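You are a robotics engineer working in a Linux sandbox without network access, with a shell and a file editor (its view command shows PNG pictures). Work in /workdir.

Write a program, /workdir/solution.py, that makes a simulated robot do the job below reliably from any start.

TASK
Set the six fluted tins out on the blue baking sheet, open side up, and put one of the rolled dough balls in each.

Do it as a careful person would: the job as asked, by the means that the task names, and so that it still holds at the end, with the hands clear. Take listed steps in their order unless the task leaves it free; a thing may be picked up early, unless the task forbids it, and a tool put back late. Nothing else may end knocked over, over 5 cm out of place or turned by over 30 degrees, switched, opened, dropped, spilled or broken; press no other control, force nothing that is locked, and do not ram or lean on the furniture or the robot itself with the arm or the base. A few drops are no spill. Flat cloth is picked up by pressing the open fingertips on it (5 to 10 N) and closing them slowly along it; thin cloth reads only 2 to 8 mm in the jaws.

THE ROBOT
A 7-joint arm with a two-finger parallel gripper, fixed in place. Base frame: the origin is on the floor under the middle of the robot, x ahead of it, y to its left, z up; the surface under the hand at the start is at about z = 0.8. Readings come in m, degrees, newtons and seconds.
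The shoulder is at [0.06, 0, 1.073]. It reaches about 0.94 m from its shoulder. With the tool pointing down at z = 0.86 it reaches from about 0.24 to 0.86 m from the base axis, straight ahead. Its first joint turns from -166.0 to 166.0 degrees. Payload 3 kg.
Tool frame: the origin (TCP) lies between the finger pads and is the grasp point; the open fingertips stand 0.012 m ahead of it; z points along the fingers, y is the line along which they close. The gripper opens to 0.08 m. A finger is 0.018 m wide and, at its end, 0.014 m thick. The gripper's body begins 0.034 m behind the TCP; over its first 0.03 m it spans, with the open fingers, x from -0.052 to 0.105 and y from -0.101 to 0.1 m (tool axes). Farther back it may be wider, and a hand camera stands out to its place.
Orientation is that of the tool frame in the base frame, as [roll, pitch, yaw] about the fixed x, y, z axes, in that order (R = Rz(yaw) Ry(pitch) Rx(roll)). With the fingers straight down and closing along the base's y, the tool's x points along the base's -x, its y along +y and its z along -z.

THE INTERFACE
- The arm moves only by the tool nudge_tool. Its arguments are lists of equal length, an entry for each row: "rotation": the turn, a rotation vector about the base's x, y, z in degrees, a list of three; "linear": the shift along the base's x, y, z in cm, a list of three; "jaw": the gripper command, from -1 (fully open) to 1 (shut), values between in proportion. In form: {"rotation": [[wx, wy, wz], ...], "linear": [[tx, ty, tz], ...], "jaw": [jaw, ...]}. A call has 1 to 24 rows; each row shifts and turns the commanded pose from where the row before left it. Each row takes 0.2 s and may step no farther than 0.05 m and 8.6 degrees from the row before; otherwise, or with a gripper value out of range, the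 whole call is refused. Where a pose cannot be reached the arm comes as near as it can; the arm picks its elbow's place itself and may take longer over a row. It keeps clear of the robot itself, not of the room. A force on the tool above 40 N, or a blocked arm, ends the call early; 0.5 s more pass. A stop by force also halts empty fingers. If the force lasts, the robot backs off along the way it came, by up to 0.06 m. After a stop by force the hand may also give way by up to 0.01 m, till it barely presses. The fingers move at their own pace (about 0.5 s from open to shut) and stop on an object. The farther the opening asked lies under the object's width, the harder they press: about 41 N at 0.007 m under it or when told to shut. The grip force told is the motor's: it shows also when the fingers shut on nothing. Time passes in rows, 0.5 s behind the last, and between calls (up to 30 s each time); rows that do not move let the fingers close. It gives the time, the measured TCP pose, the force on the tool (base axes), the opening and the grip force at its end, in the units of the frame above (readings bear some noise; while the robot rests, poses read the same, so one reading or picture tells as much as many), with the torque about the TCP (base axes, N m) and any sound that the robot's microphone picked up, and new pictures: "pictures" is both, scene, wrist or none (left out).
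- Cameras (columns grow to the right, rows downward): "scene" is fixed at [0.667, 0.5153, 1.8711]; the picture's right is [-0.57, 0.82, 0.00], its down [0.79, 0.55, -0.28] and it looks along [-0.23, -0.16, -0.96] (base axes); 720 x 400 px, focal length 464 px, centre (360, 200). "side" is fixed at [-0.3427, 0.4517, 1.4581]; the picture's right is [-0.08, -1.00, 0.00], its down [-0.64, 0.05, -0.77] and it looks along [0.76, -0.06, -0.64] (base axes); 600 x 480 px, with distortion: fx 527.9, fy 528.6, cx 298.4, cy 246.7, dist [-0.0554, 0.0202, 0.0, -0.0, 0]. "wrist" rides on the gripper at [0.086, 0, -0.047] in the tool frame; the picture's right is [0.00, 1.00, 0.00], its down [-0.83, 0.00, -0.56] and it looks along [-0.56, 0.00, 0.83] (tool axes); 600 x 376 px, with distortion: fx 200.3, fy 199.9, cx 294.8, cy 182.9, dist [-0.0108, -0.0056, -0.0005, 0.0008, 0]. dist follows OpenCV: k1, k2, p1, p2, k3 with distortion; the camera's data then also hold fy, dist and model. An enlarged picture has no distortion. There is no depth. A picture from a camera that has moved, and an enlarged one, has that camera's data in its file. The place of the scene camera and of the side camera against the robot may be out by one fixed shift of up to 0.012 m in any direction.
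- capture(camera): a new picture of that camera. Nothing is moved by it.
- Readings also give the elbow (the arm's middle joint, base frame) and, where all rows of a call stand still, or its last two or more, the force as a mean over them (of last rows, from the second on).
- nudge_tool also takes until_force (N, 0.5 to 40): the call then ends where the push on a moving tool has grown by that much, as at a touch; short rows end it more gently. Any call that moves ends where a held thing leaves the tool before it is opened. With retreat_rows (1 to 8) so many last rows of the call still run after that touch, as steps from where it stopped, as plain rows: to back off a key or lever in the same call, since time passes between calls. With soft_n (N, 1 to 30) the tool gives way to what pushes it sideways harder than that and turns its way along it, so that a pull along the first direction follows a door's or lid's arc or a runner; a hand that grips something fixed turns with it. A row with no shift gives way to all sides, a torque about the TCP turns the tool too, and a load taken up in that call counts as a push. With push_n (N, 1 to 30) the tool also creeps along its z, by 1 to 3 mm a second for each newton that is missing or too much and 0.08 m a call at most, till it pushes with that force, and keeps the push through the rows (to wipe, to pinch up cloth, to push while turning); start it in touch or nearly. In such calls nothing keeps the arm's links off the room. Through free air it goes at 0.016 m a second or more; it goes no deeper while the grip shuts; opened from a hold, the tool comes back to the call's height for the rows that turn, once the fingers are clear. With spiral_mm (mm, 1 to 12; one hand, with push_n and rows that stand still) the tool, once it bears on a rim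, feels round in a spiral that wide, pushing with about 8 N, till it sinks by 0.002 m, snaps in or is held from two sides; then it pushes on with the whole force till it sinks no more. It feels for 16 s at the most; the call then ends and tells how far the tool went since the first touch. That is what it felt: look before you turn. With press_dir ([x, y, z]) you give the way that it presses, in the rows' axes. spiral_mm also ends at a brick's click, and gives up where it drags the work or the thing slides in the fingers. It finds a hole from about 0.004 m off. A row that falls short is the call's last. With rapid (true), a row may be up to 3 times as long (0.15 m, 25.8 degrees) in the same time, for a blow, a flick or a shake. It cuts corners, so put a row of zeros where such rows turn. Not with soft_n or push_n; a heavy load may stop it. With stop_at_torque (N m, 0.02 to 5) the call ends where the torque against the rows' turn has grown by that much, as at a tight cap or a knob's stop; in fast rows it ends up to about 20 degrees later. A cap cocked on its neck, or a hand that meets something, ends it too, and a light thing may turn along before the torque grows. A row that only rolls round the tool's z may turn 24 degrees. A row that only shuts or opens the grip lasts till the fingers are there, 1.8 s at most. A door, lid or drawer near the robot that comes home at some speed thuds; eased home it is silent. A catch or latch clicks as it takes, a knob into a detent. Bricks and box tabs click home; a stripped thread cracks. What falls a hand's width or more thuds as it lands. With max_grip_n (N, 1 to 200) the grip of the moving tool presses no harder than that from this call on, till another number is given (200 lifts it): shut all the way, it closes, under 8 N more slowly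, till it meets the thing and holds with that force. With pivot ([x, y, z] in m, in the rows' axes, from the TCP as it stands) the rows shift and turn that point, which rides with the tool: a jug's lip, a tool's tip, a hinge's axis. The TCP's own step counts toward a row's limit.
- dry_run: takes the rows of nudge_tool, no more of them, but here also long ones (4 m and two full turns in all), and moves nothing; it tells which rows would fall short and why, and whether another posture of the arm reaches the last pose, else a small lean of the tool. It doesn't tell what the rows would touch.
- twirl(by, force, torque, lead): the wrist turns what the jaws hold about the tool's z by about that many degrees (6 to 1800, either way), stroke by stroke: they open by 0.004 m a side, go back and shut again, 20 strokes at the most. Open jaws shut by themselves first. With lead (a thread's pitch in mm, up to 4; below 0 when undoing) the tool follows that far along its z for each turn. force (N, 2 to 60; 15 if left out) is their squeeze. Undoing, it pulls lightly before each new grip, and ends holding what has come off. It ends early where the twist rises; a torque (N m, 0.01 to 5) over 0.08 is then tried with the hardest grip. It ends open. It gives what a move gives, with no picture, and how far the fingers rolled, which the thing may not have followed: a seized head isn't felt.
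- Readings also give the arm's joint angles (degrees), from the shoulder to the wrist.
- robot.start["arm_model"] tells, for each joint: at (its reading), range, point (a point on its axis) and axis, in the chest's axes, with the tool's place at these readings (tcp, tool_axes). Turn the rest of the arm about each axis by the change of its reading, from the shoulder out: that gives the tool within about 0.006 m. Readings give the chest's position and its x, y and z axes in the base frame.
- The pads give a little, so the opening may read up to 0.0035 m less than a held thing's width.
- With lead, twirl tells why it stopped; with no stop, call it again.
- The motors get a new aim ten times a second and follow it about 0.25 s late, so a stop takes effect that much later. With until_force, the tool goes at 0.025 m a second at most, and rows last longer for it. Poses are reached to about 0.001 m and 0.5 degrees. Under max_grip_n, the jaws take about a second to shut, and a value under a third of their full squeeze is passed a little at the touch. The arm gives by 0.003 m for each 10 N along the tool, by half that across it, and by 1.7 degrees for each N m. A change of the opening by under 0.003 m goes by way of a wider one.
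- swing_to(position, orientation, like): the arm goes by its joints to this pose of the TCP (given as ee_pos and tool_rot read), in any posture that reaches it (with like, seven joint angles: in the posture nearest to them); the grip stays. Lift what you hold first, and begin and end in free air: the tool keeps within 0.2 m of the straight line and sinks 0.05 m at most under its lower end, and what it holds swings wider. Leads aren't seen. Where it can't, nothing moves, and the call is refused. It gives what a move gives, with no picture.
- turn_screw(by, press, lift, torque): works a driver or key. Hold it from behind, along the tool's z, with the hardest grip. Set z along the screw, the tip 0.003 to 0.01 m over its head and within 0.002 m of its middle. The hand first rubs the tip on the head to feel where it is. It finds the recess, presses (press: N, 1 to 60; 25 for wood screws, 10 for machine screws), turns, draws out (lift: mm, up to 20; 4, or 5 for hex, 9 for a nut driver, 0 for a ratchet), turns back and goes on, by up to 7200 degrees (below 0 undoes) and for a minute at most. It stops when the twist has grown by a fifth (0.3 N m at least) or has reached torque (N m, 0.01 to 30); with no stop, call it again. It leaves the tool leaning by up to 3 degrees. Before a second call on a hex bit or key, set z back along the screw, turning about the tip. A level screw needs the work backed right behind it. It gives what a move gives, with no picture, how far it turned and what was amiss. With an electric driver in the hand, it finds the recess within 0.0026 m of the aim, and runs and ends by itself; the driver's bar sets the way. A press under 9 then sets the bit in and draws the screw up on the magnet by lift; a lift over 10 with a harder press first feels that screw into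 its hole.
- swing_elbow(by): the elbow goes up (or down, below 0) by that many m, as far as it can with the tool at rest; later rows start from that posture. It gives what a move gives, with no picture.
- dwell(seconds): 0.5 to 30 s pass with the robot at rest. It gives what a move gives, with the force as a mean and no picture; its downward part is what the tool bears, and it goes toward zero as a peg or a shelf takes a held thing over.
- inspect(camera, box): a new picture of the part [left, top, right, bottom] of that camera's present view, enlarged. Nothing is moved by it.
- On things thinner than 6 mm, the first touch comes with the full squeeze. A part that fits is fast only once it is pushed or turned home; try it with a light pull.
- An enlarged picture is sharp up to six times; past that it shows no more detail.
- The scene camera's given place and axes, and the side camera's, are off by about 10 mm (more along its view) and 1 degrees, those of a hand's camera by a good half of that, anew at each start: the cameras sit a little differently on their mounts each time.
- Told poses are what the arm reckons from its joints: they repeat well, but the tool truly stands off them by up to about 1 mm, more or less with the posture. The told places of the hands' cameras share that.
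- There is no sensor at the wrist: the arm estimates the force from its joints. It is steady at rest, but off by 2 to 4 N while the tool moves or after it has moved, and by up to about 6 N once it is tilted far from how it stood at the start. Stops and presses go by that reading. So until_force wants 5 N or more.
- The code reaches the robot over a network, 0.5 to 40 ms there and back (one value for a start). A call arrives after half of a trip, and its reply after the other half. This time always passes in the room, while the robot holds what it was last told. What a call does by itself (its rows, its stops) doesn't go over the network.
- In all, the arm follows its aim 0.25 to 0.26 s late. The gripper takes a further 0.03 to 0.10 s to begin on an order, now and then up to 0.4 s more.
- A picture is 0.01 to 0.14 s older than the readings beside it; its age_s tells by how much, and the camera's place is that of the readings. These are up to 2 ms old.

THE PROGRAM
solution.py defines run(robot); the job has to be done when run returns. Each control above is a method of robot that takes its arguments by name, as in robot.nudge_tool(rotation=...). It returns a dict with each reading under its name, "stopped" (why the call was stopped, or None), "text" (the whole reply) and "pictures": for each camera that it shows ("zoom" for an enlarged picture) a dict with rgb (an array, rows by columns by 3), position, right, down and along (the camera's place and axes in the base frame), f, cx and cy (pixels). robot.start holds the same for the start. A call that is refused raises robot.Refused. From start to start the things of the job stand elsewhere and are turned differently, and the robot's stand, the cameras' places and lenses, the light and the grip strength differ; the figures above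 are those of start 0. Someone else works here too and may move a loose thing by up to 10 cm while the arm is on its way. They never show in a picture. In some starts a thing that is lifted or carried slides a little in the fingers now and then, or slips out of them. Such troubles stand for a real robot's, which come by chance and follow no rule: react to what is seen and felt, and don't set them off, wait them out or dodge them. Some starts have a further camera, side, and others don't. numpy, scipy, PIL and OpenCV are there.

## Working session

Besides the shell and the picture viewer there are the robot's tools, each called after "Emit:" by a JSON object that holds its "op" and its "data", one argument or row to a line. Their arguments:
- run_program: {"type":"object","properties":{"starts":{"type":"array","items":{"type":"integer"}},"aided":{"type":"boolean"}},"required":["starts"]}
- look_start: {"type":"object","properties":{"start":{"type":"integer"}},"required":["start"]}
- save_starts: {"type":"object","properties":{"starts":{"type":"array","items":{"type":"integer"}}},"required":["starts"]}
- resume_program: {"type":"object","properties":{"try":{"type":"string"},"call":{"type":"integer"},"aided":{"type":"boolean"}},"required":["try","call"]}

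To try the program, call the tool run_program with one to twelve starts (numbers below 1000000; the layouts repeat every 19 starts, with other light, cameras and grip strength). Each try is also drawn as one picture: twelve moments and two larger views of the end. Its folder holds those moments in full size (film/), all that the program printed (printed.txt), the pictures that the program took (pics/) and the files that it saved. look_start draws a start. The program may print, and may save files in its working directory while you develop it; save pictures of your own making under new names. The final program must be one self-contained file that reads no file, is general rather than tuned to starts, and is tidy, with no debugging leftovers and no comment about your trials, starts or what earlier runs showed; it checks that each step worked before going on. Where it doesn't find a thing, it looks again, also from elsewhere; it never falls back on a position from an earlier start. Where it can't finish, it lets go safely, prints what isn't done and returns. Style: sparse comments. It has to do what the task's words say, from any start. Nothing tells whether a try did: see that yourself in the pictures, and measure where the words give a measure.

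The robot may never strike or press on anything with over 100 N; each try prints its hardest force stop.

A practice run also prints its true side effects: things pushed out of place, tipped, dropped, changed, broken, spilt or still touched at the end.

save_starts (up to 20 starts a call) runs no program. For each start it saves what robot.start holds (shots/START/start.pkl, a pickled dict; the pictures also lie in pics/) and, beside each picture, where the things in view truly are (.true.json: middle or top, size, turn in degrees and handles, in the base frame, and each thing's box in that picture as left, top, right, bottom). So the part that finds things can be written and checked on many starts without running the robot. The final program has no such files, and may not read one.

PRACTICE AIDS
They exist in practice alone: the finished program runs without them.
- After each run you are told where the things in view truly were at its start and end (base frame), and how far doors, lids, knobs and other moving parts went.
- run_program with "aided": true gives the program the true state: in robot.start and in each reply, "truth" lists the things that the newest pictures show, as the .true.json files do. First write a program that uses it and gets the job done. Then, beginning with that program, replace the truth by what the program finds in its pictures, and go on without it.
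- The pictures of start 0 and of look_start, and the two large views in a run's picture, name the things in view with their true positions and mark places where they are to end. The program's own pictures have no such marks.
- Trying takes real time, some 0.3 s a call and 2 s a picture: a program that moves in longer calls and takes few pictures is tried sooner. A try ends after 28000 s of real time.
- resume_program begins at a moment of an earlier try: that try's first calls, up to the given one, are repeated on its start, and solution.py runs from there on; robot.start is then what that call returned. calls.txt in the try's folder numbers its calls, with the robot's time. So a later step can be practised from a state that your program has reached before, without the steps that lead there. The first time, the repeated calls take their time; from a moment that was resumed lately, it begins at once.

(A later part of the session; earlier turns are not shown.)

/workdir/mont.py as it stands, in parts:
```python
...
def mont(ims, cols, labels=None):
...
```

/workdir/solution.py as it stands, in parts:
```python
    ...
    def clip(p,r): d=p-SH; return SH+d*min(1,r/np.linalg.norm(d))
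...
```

View /workdir/tmp/a.png

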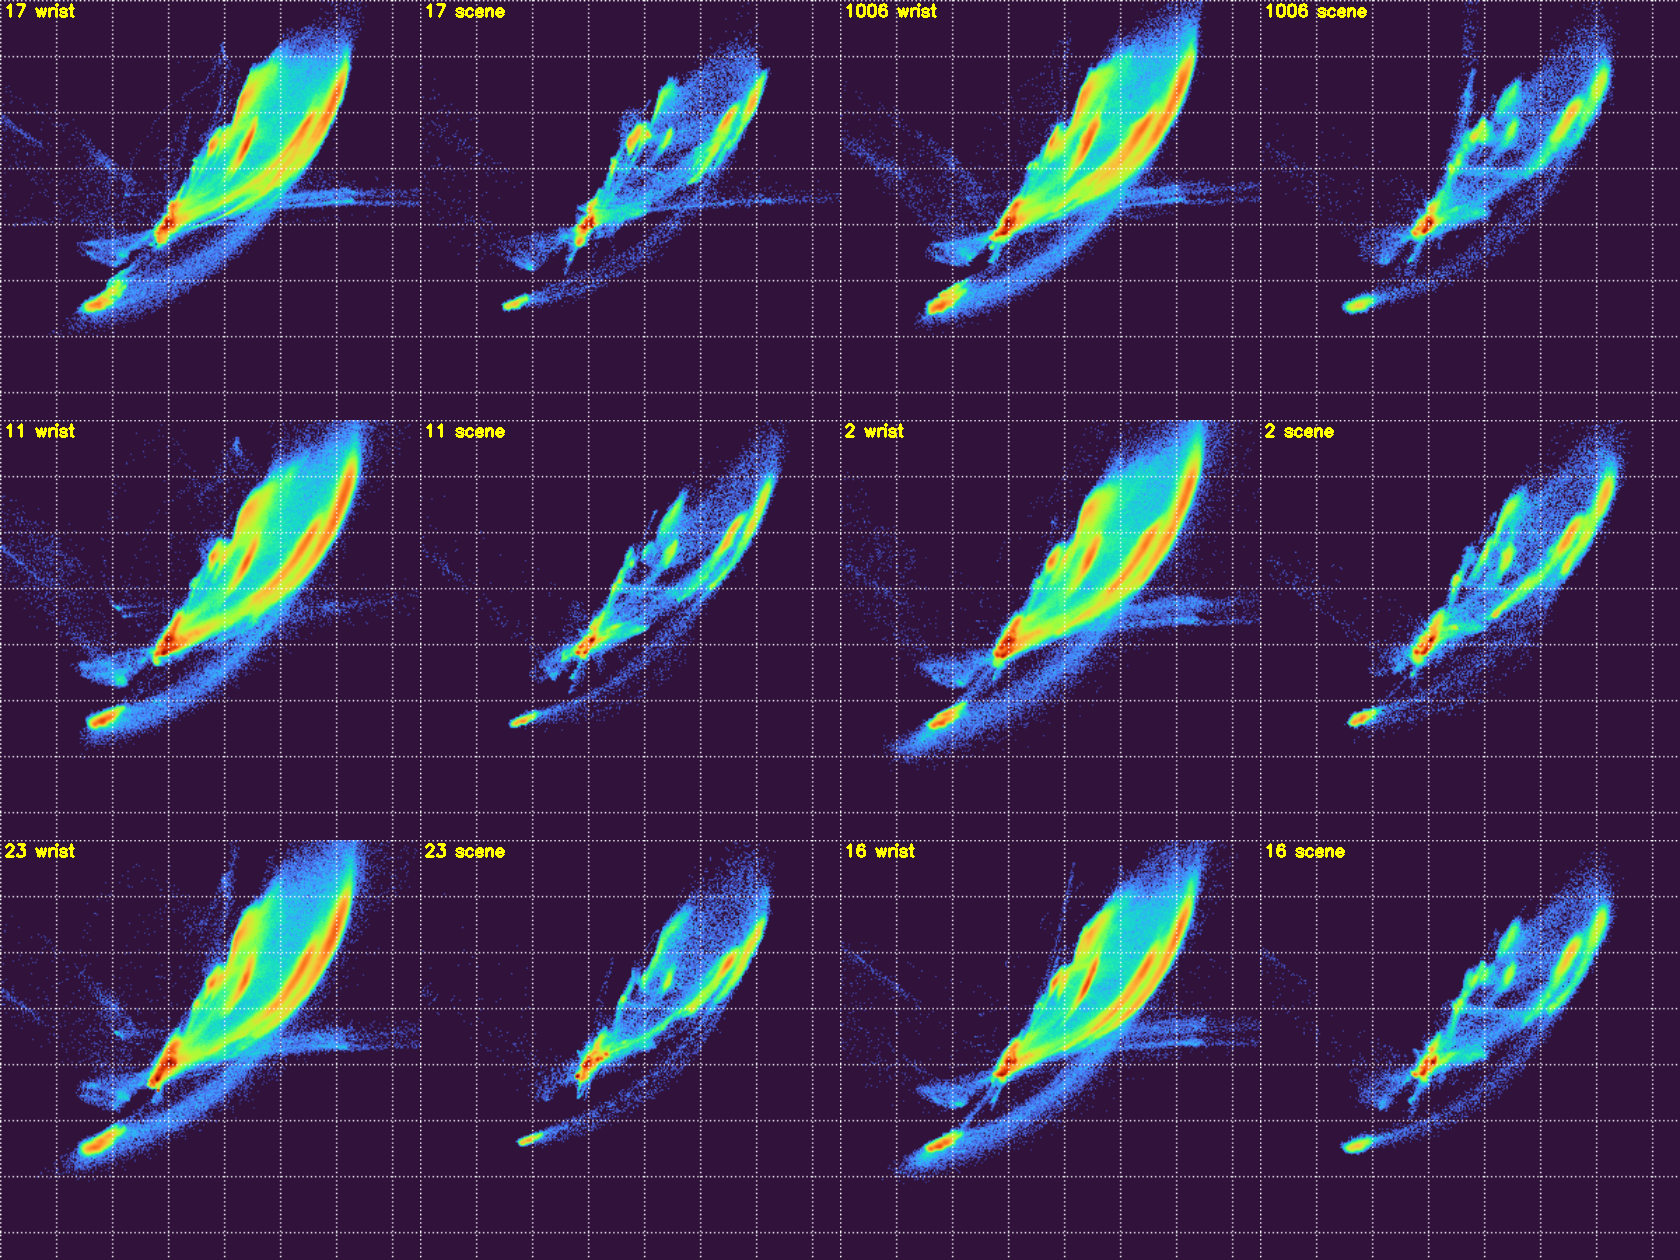

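```bash
cd /workdir && ls && cat solution.py && cat base.py && cat h2.py && cat mont.py && ls runs shots
```

```text
base.py
colstat.py
h2.py
mont.py
pics
runs
shots
solution.py
start0
tmp
import numpy as np, pickle
from scipy.spatial.transform import Rotation as Rot
SH=np.array([0.06,0])
def frame(yaw,tilt):
    return Rot.from_euler('z', yaw, degrees=True).as_matrix() @ Rot.from_euler('y', -tilt, degrees=True).as_matrix() @ np.diag([-1.,1,-1])
def az(p): return np.degrees(np.arctan2(p[1],p[0]-0.06))
def run(robot):
    rec=[]
    def keep(r,tag):
        rec.append(dict(tag=tag,**{k:r.get(k) for k in ('ee_pos','tool_rot','width','pictures','truth')}))
    keep(robot.start,'start')
    T=robot.start['truth']
    cur=[np.array(robot.start['ee_pos']),0.,0.]
    def go(p,yaw,tilt,pic='wrist'):
        p=np.array(p,float)
        n=int(np.ceil(max(np.linalg.norm(p-cur[0])/0.045,(abs(yaw-cur[1])+abs(tilt-cur[2]))/8,1)))
        Rs=[frame(cur[1]+(yaw-cur[1])*k/n,cur[2]+(tilt-cur[2])*k/n) for k in range(n+1)]
        w=[list(Rot.from_matrix(b@a.T).as_rotvec(degrees=True)) for a,b in zip(Rs,Rs[1:])]
        l=[list((p-cur[0])*100/n)]*n
        while w:
            r=robot.nudge_tool(rotation=w[:24],linear=l[:24],jaw=[-1]*len(w[:24]),pictures=pic if len(w)<=24 else 'none'); w=w[24:]; l=l[24:]
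        cur[:]=[p,yaw,tilt]
        R=Rot.from_euler('xyz',r['tool_rot'],degrees=True).as_matrix()
        if pic!='none': keep(r,'view')
        return np.round(1000*(r['ee_pos']-p),1),np.round(Rot.from_matrix(R@Rs[-1].T).as_rotvec(degrees=True),1),'out of reach' in r['text']
    S=np.array([t['centre'][:2] for t in T if 'sheet' in t['name']][0])
    tins=np.array([t['centre'][:2] for t in T if 'tin' in t['name']]); Tc=tins.mean(0)
    B=np.array(sorted([t['centre'][:2] for t in T if 'ball' in t['name']],key=lambda b:np.linalg.norm(b-Tc))); Bc=B[:7].mean(0)
    def clip(p,r): d=p-SH; return SH+d*min(1,r/np.linalg.norm(d))
    out=[]
    for tgt,z,rel,tilt in [(Bc,1.03,0,0),((Bc+Tc)/2,1.03,85,-15),(Tc,0.98,10,0),(Tc,1.03,-70,15),(S,1.04,-70,0),(S,1.04,10,-10),(tins[0],0.9,30,0),(B[0],0.89,90,0),(B[2],0.89,0,0)]:
        p=clip(tgt,0.72)
        if z<0.95: go([*cur[0][:2],0.97],cur[1],0,'none'); go([*p,0.97],az(p)+rel,0,'none')
        out.append(go([*p,z],az(p)+rel,tilt))
    print(*[o for o in out if o[2]],out[-1],out[-2])
    pickle.dump(rec,open('rec.pkl','wb'))
import numpy as np, cv2, pickle
from scipy.spatial.transform import Rotation as Rot
def pose(r):
    return np.array(r['ee_pos']), Rot.from_euler('xyz', r['tool_rot'], degrees=True).as_matrix()
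def down(yaw, tilt=0):
    # yaw: direction (deg) in which the camera looks
    return Rot.from_euler('z', yaw, degrees=True).as_matrix() @ Rot.from_euler('y', -tilt, degrees=True).as_matrix() @ np.diag([-1.,1,-1])
def rows(p0,R0,p1,R1,step=0.045,ang=8):
    d=np.array(p1)-p0; w=Rot.from_matrix(R1@R0.T).as_rotvec(degrees=True)
    n=int(max(1,np.ceil(np.linalg.norm(d)/step),np.ceil(np.linalg.norm(w)/ang)))
    return [list(w/n)]*n,[list(d*100/n)]*n
class A:
    def __init__(s,robot): s.r=robot; s.last=robot.start; s.jaw=-1
    def go(s,p,R,step=0.045,**k):
        p0,R0=pose(s.last); w,l=rows(p0,R0,p,R,step)
        while w:
            s.last=s.r.nudge_tool(rotation=w[:24],linear=l[:24],jaw=[s.jaw]*len(w[:24]),**k); w=w[24:]; l=l[24:]
        return s.last
    def grip(s,j,n=1,**k):
        s.jaw=j
        s.last=s.r.nudge_tool(rotation=[[0,0,0]]*n,linear=[[0,0,0]]*n,jaw=[j]*n,**k); return s.last
import pickle,cv2,numpy as np
from mont import mont
def uv(rgb):
    im=cv2.GaussianBlur(rgb.astype(np.float32),(0,0),0.8)+4
    return np.log(im[...,0]/im[...,1]),np.log(im[...,2]/im[...,1]),im
def grey(rgbs):
    X=[]
    for r in rgbs:
        U,V,im=uv(r); m=(im.max(2)<235)&(im.min(2)>40); X.append(np.c_[U[m],V[m]][::7])
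    X=np.vstack(X); c=np.array([0.03,-0.06])
    for rad in (0.16,0.12,0.08,0.06): c=np.median(X[np.linalg.norm(X-c,axis=1)<rad],0)
    return c
ims=[];lab=[]
for s in (17,1006,11,2,23,16):
    rec=pickle.load(open(f'runs/008_start{s}/rec.pkl','rb'))
    for cam in ('wrist','scene'):
        R=[r['pictures'][cam]['rgb'] for r in rec if cam in r['pictures']]
        g=grey(R); print(s,cam,g.round(3),np.round([grey([r]) for r in R],2).tolist()[:6])
        H=np.zeros((300,300))
        for r in R:
            U,V,im=uv(r); m=(im.max(2)<250)
            H+=np.histogram2d(V[m]-g[1],U[m]-g[0],300,[[-0.8,0.7],[-0.6,0.9]])[0]
        I=cv2.applyColorMap((np.log1p(H)/np.log1p(H.max())*255).astype(np.uint8),cv2.COLORMAP_TURBO)
        for k in range(0,300,40): I[k,::3]=255; I[::3,k]=255
        ims.append(cv2.resize(I,None,fx=1.4,fy=1.4)); lab.append(f'{s} {cam}')
cv2.imwrite('tmp/a.png',mont(ims,4,lab))
import cv2, numpy as np, sys
def mont(ims, cols, labels=None):
    h=max(i.shape[0] for i in ims); w=max(i.shape[1] for i in ims)
    rows=(len(ims)+cols-1)//cols
    M=np.zeros((rows*h,cols*w,3),np.uint8)
    for k,i in enumerate(ims):
        r,c=divmod(k,cols)
        i=i.copy()
        if labels: cv2.putText(i,str(labels[k]),(4,16),0,0.55,(0,255,255),2)
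        M[r*h:r*h+i.shape[0],c*w:c*w+i.shape[1]]=i
    return M
runs:
002_start0
003_start0
005_start0
006_start0
006_start19
006_start8
007_start10
007_start27
007_start8
007_start9
008_start1006
008_start11
008_start16
008_start17
008_start2
008_start23

shots:
0
1
10
1000
1001
1002
1003
1004
1005
1006
1007
1008
1009
1010
1011
1012
1013
1014
1015
11
12
13
14
15
16
17
18
19
2
23
3
38
4
42
5
6
7
8
9
```

View /workdir/start0/pics/000_scene.png

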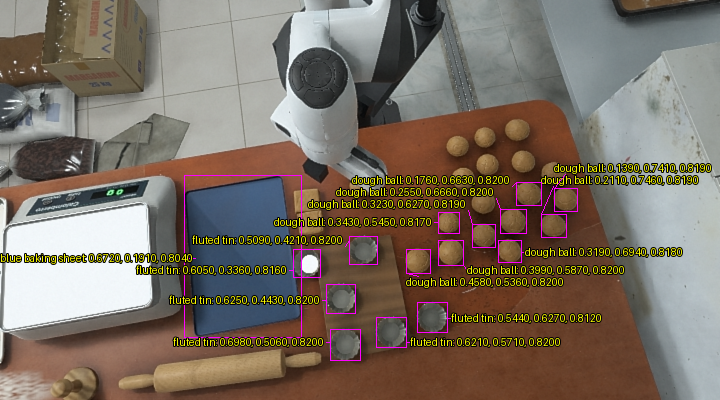

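```bash
cd /workdir && cat > v1.py <<'E'
import pickle,cv2,numpy as np
from mont import mont
ims=[];lab=[]
for s in (1,2,4,6,9,12):
    st=pickle.load(open(f'shots/{s}/start.pkl','rb'))
    ims.append(st['pictures']['scene']['rgb'][...,::-1]);lab.append(s)
cv2.imwrite('tmp/a.png',mont(ims,2,lab))
rec=pickle.load(open('runs/008_start17/rec.pkl','rb'))
ims=[r['pictures']['wrist']['rgb'][...,::-1] for r in rec[1:10]]
cv2.imwrite('tmp/b.png',mont(ims,3,list(range(1,10))))
print(rec[0]['truth'][:3]); print(rec[1]['pictures']['wrist'].keys())
E
python3 v1.py
```

```text
[{'name': 'blue baking sheet', 'centre': [0.52, 0.193, 0.804], 'size': [0.235, 0.34, 0.009], 'yaw': -44.0, 'tilt': 0, 'foot_top_z': [0.8, 0.809]}, {'name': 'fluted tin', 'centre': [0.237, 0.476, 0.812], 'size': [0.062, 0.062, 0.023], 'yaw': -74.0, 'tilt': 0, 'foot_top_z': [0.8, 0.823]}, {'name': 'fluted tin', 'centre': [0.417, 0.377, 0.82], 'size': [0.062, 0.062, 0.023], 'yaw': -45.0, 'tilt': 0, 'foot_top_z': [0.808, 0.831]}]
dict_keys(['position', 'right', 'down', 'along', 'f', 'cx', 'cy', 'fy', 'dist', 'model', 'age_s', 'rgb'])
```

View /workdir/tmp/a.png

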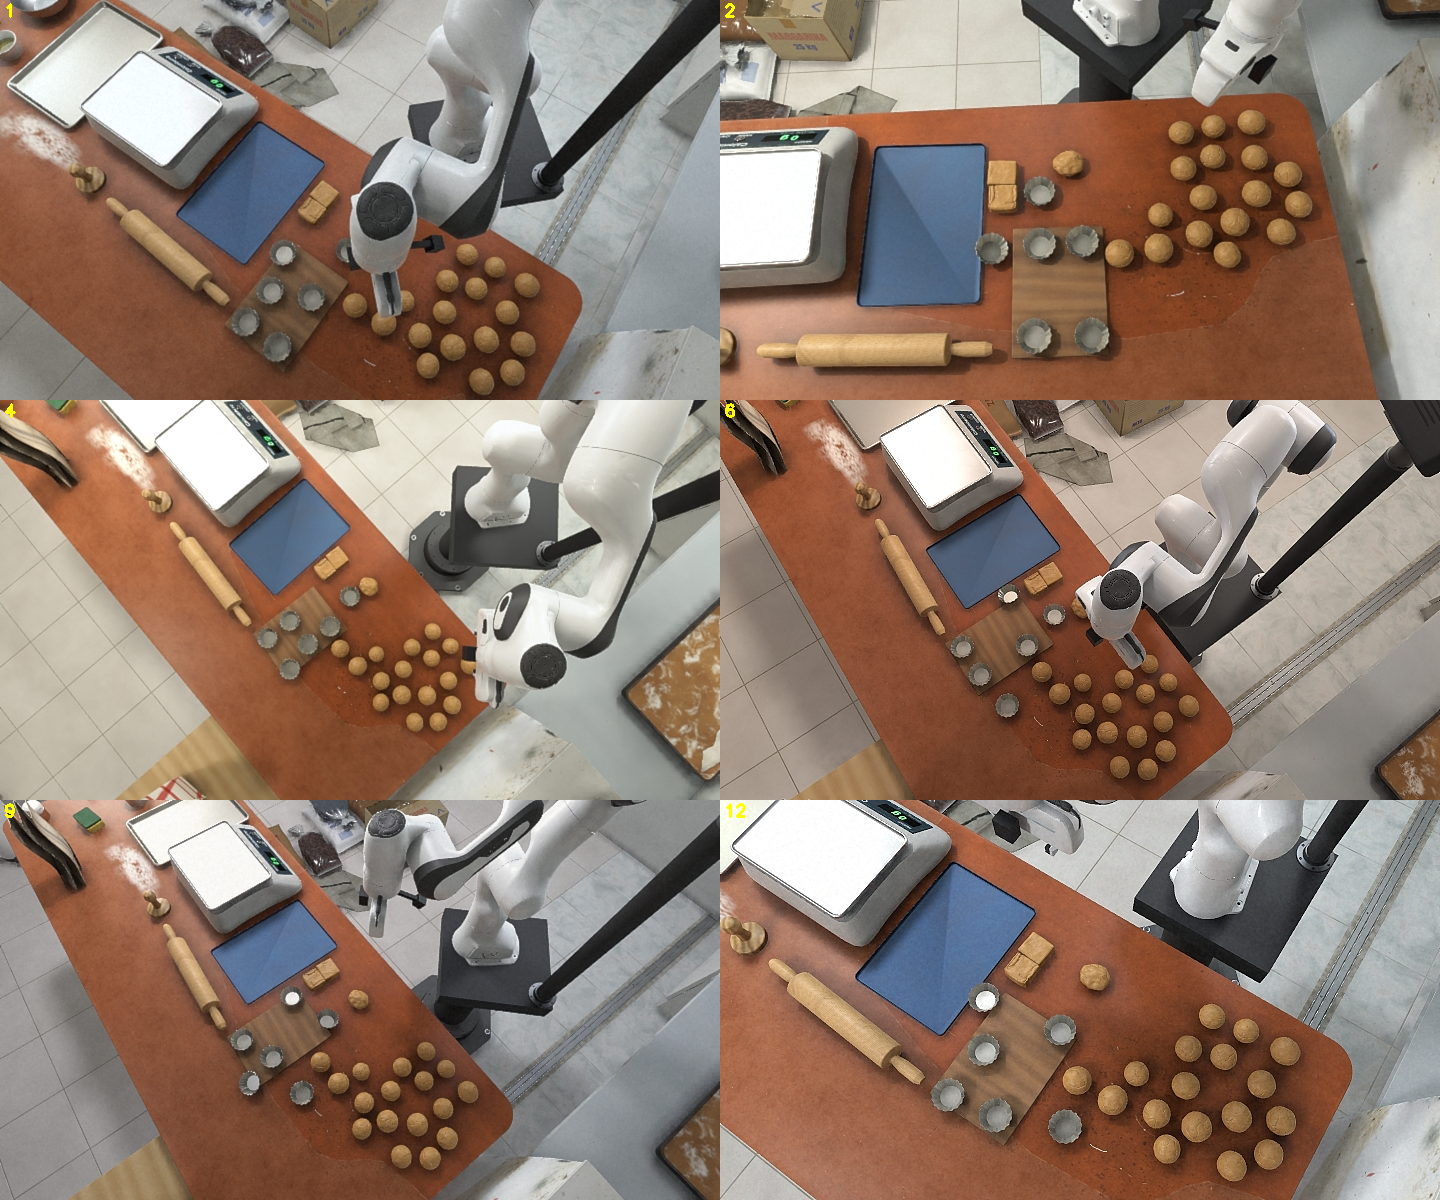

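View /workdir/tmp/b.png

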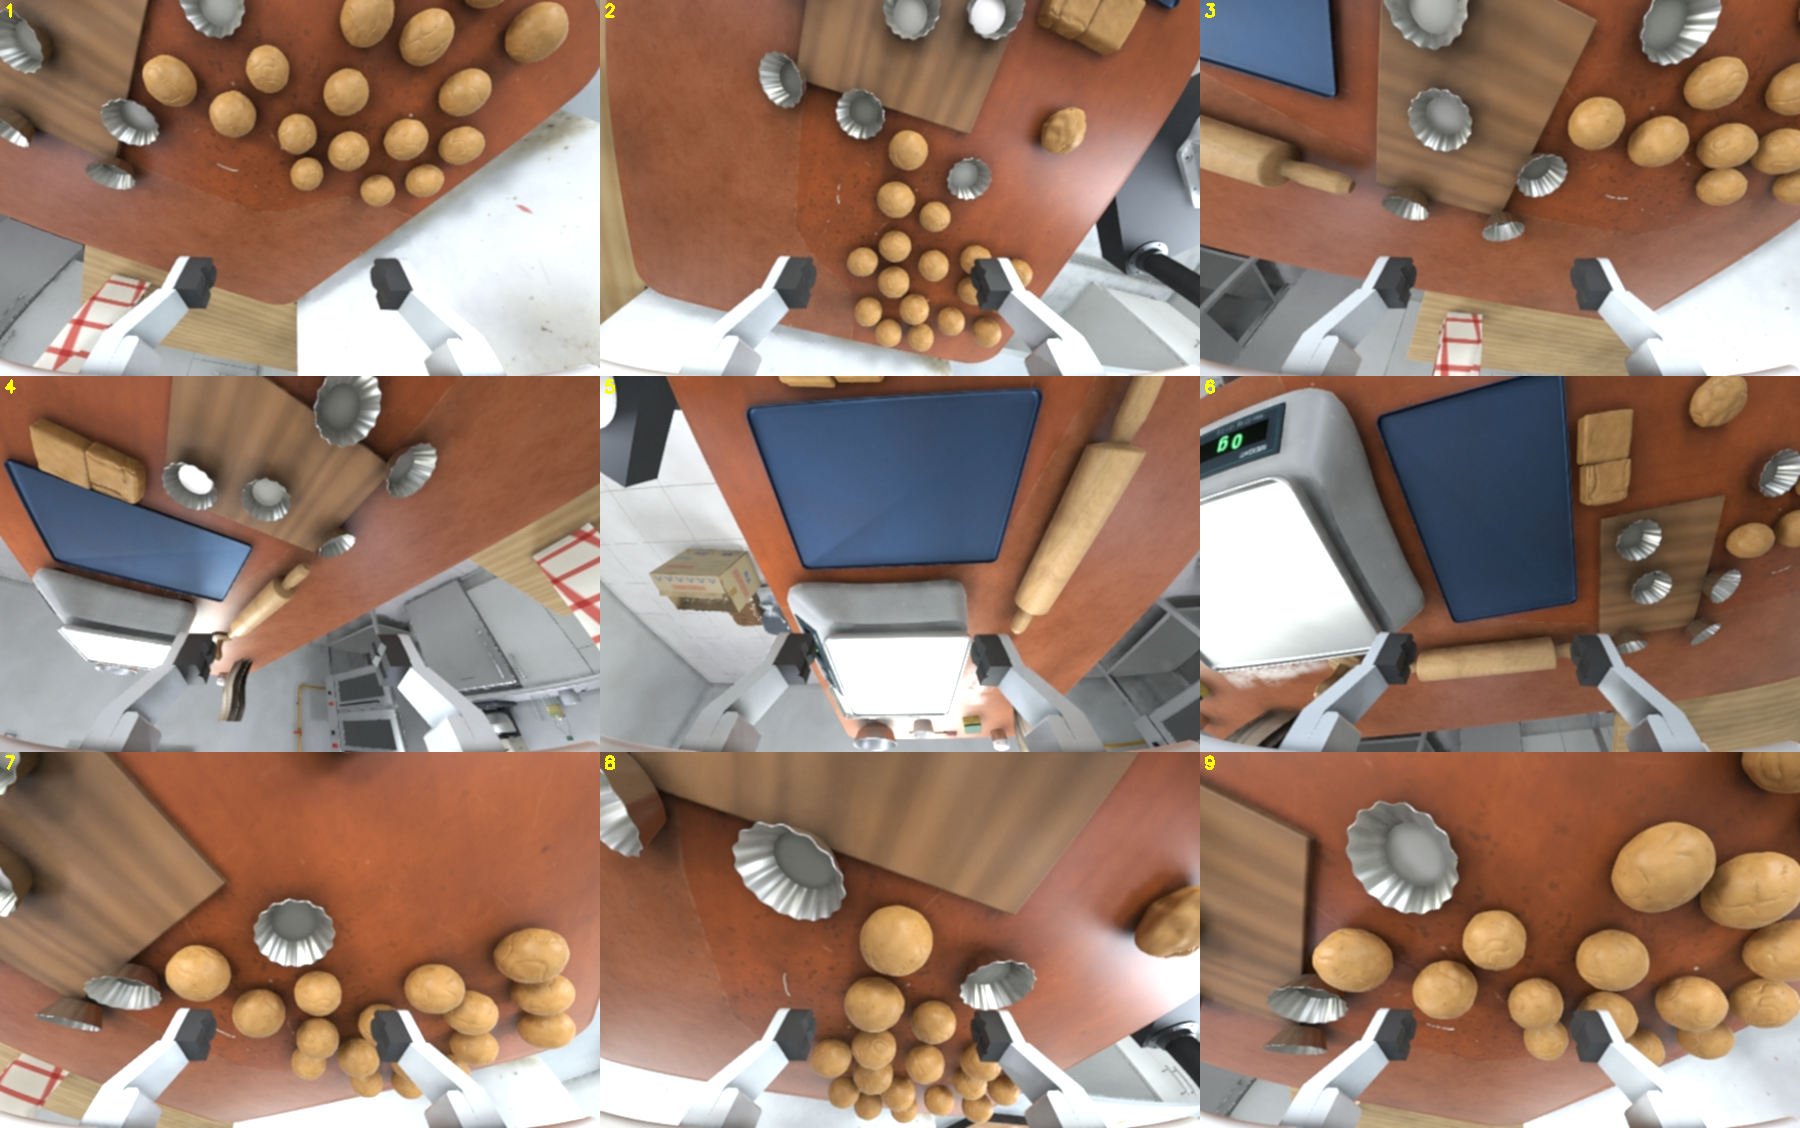

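```bash
cd /workdir && cat > v2.py <<'E'
import pickle,cv2,numpy as np
from mont import mont
def uv(rgb):
    im=cv2.GaussianBlur(rgb.astype(np.float32),(0,0),0.8)+4
    return np.log(im[...,0]/im[...,1]),np.log(im[...,2]/im[...,1]),im
def grey(rgbs):
    X=[]
    for r in rgbs:
        U,V,im=uv(r); m=(im.max(2)<235)&(im.min(2)>40); X.append(np.c_[U[m],V[m]][::7])
    X=np.vstack(X); c=np.array([0.03,-0.06])
    for rad in (0.16,0.12,0.08,0.06): c=np.median(X[np.linalg.norm(X-c,axis=1)<rad],0)
    return c
ims=[];lab=[]
for s,k in ((17,2),(1006,2),(11,2),(2,3),(23,2),(16,7)):
    rec=pickle.load(open(f'runs/008_start{s}/rec.pkl','rb'))
    g=grey([r['pictures']['wrist']['rgb'] for r in rec])
    rgb=rec[k]['pictures']['wrist']['rgb']
    U,V,im=uv(rgb);U-=g[0];V-=g[1]
    cm=lambda a,lo,hi: cv2.applyColorMap(np.clip((a-lo)/(hi-lo)*255,0,255).astype(np.uint8),cv2.COLORMAP_TURBO)
    ims+=[rgb[:280,60:540,::-1],cm(-(U+V),-0.3,0.3)[:280,60:540],cm(U,0,0.7)[:280,60:540],cm(np.hypot(U,V),0,0.5)[:280,60:540]];lab+=[s,'-(u+v)','u','chroma']
cv2.imwrite('tmp/a.png',mont(ims,4,lab))
E
python3 v2.py
```

```text
(no output)
```

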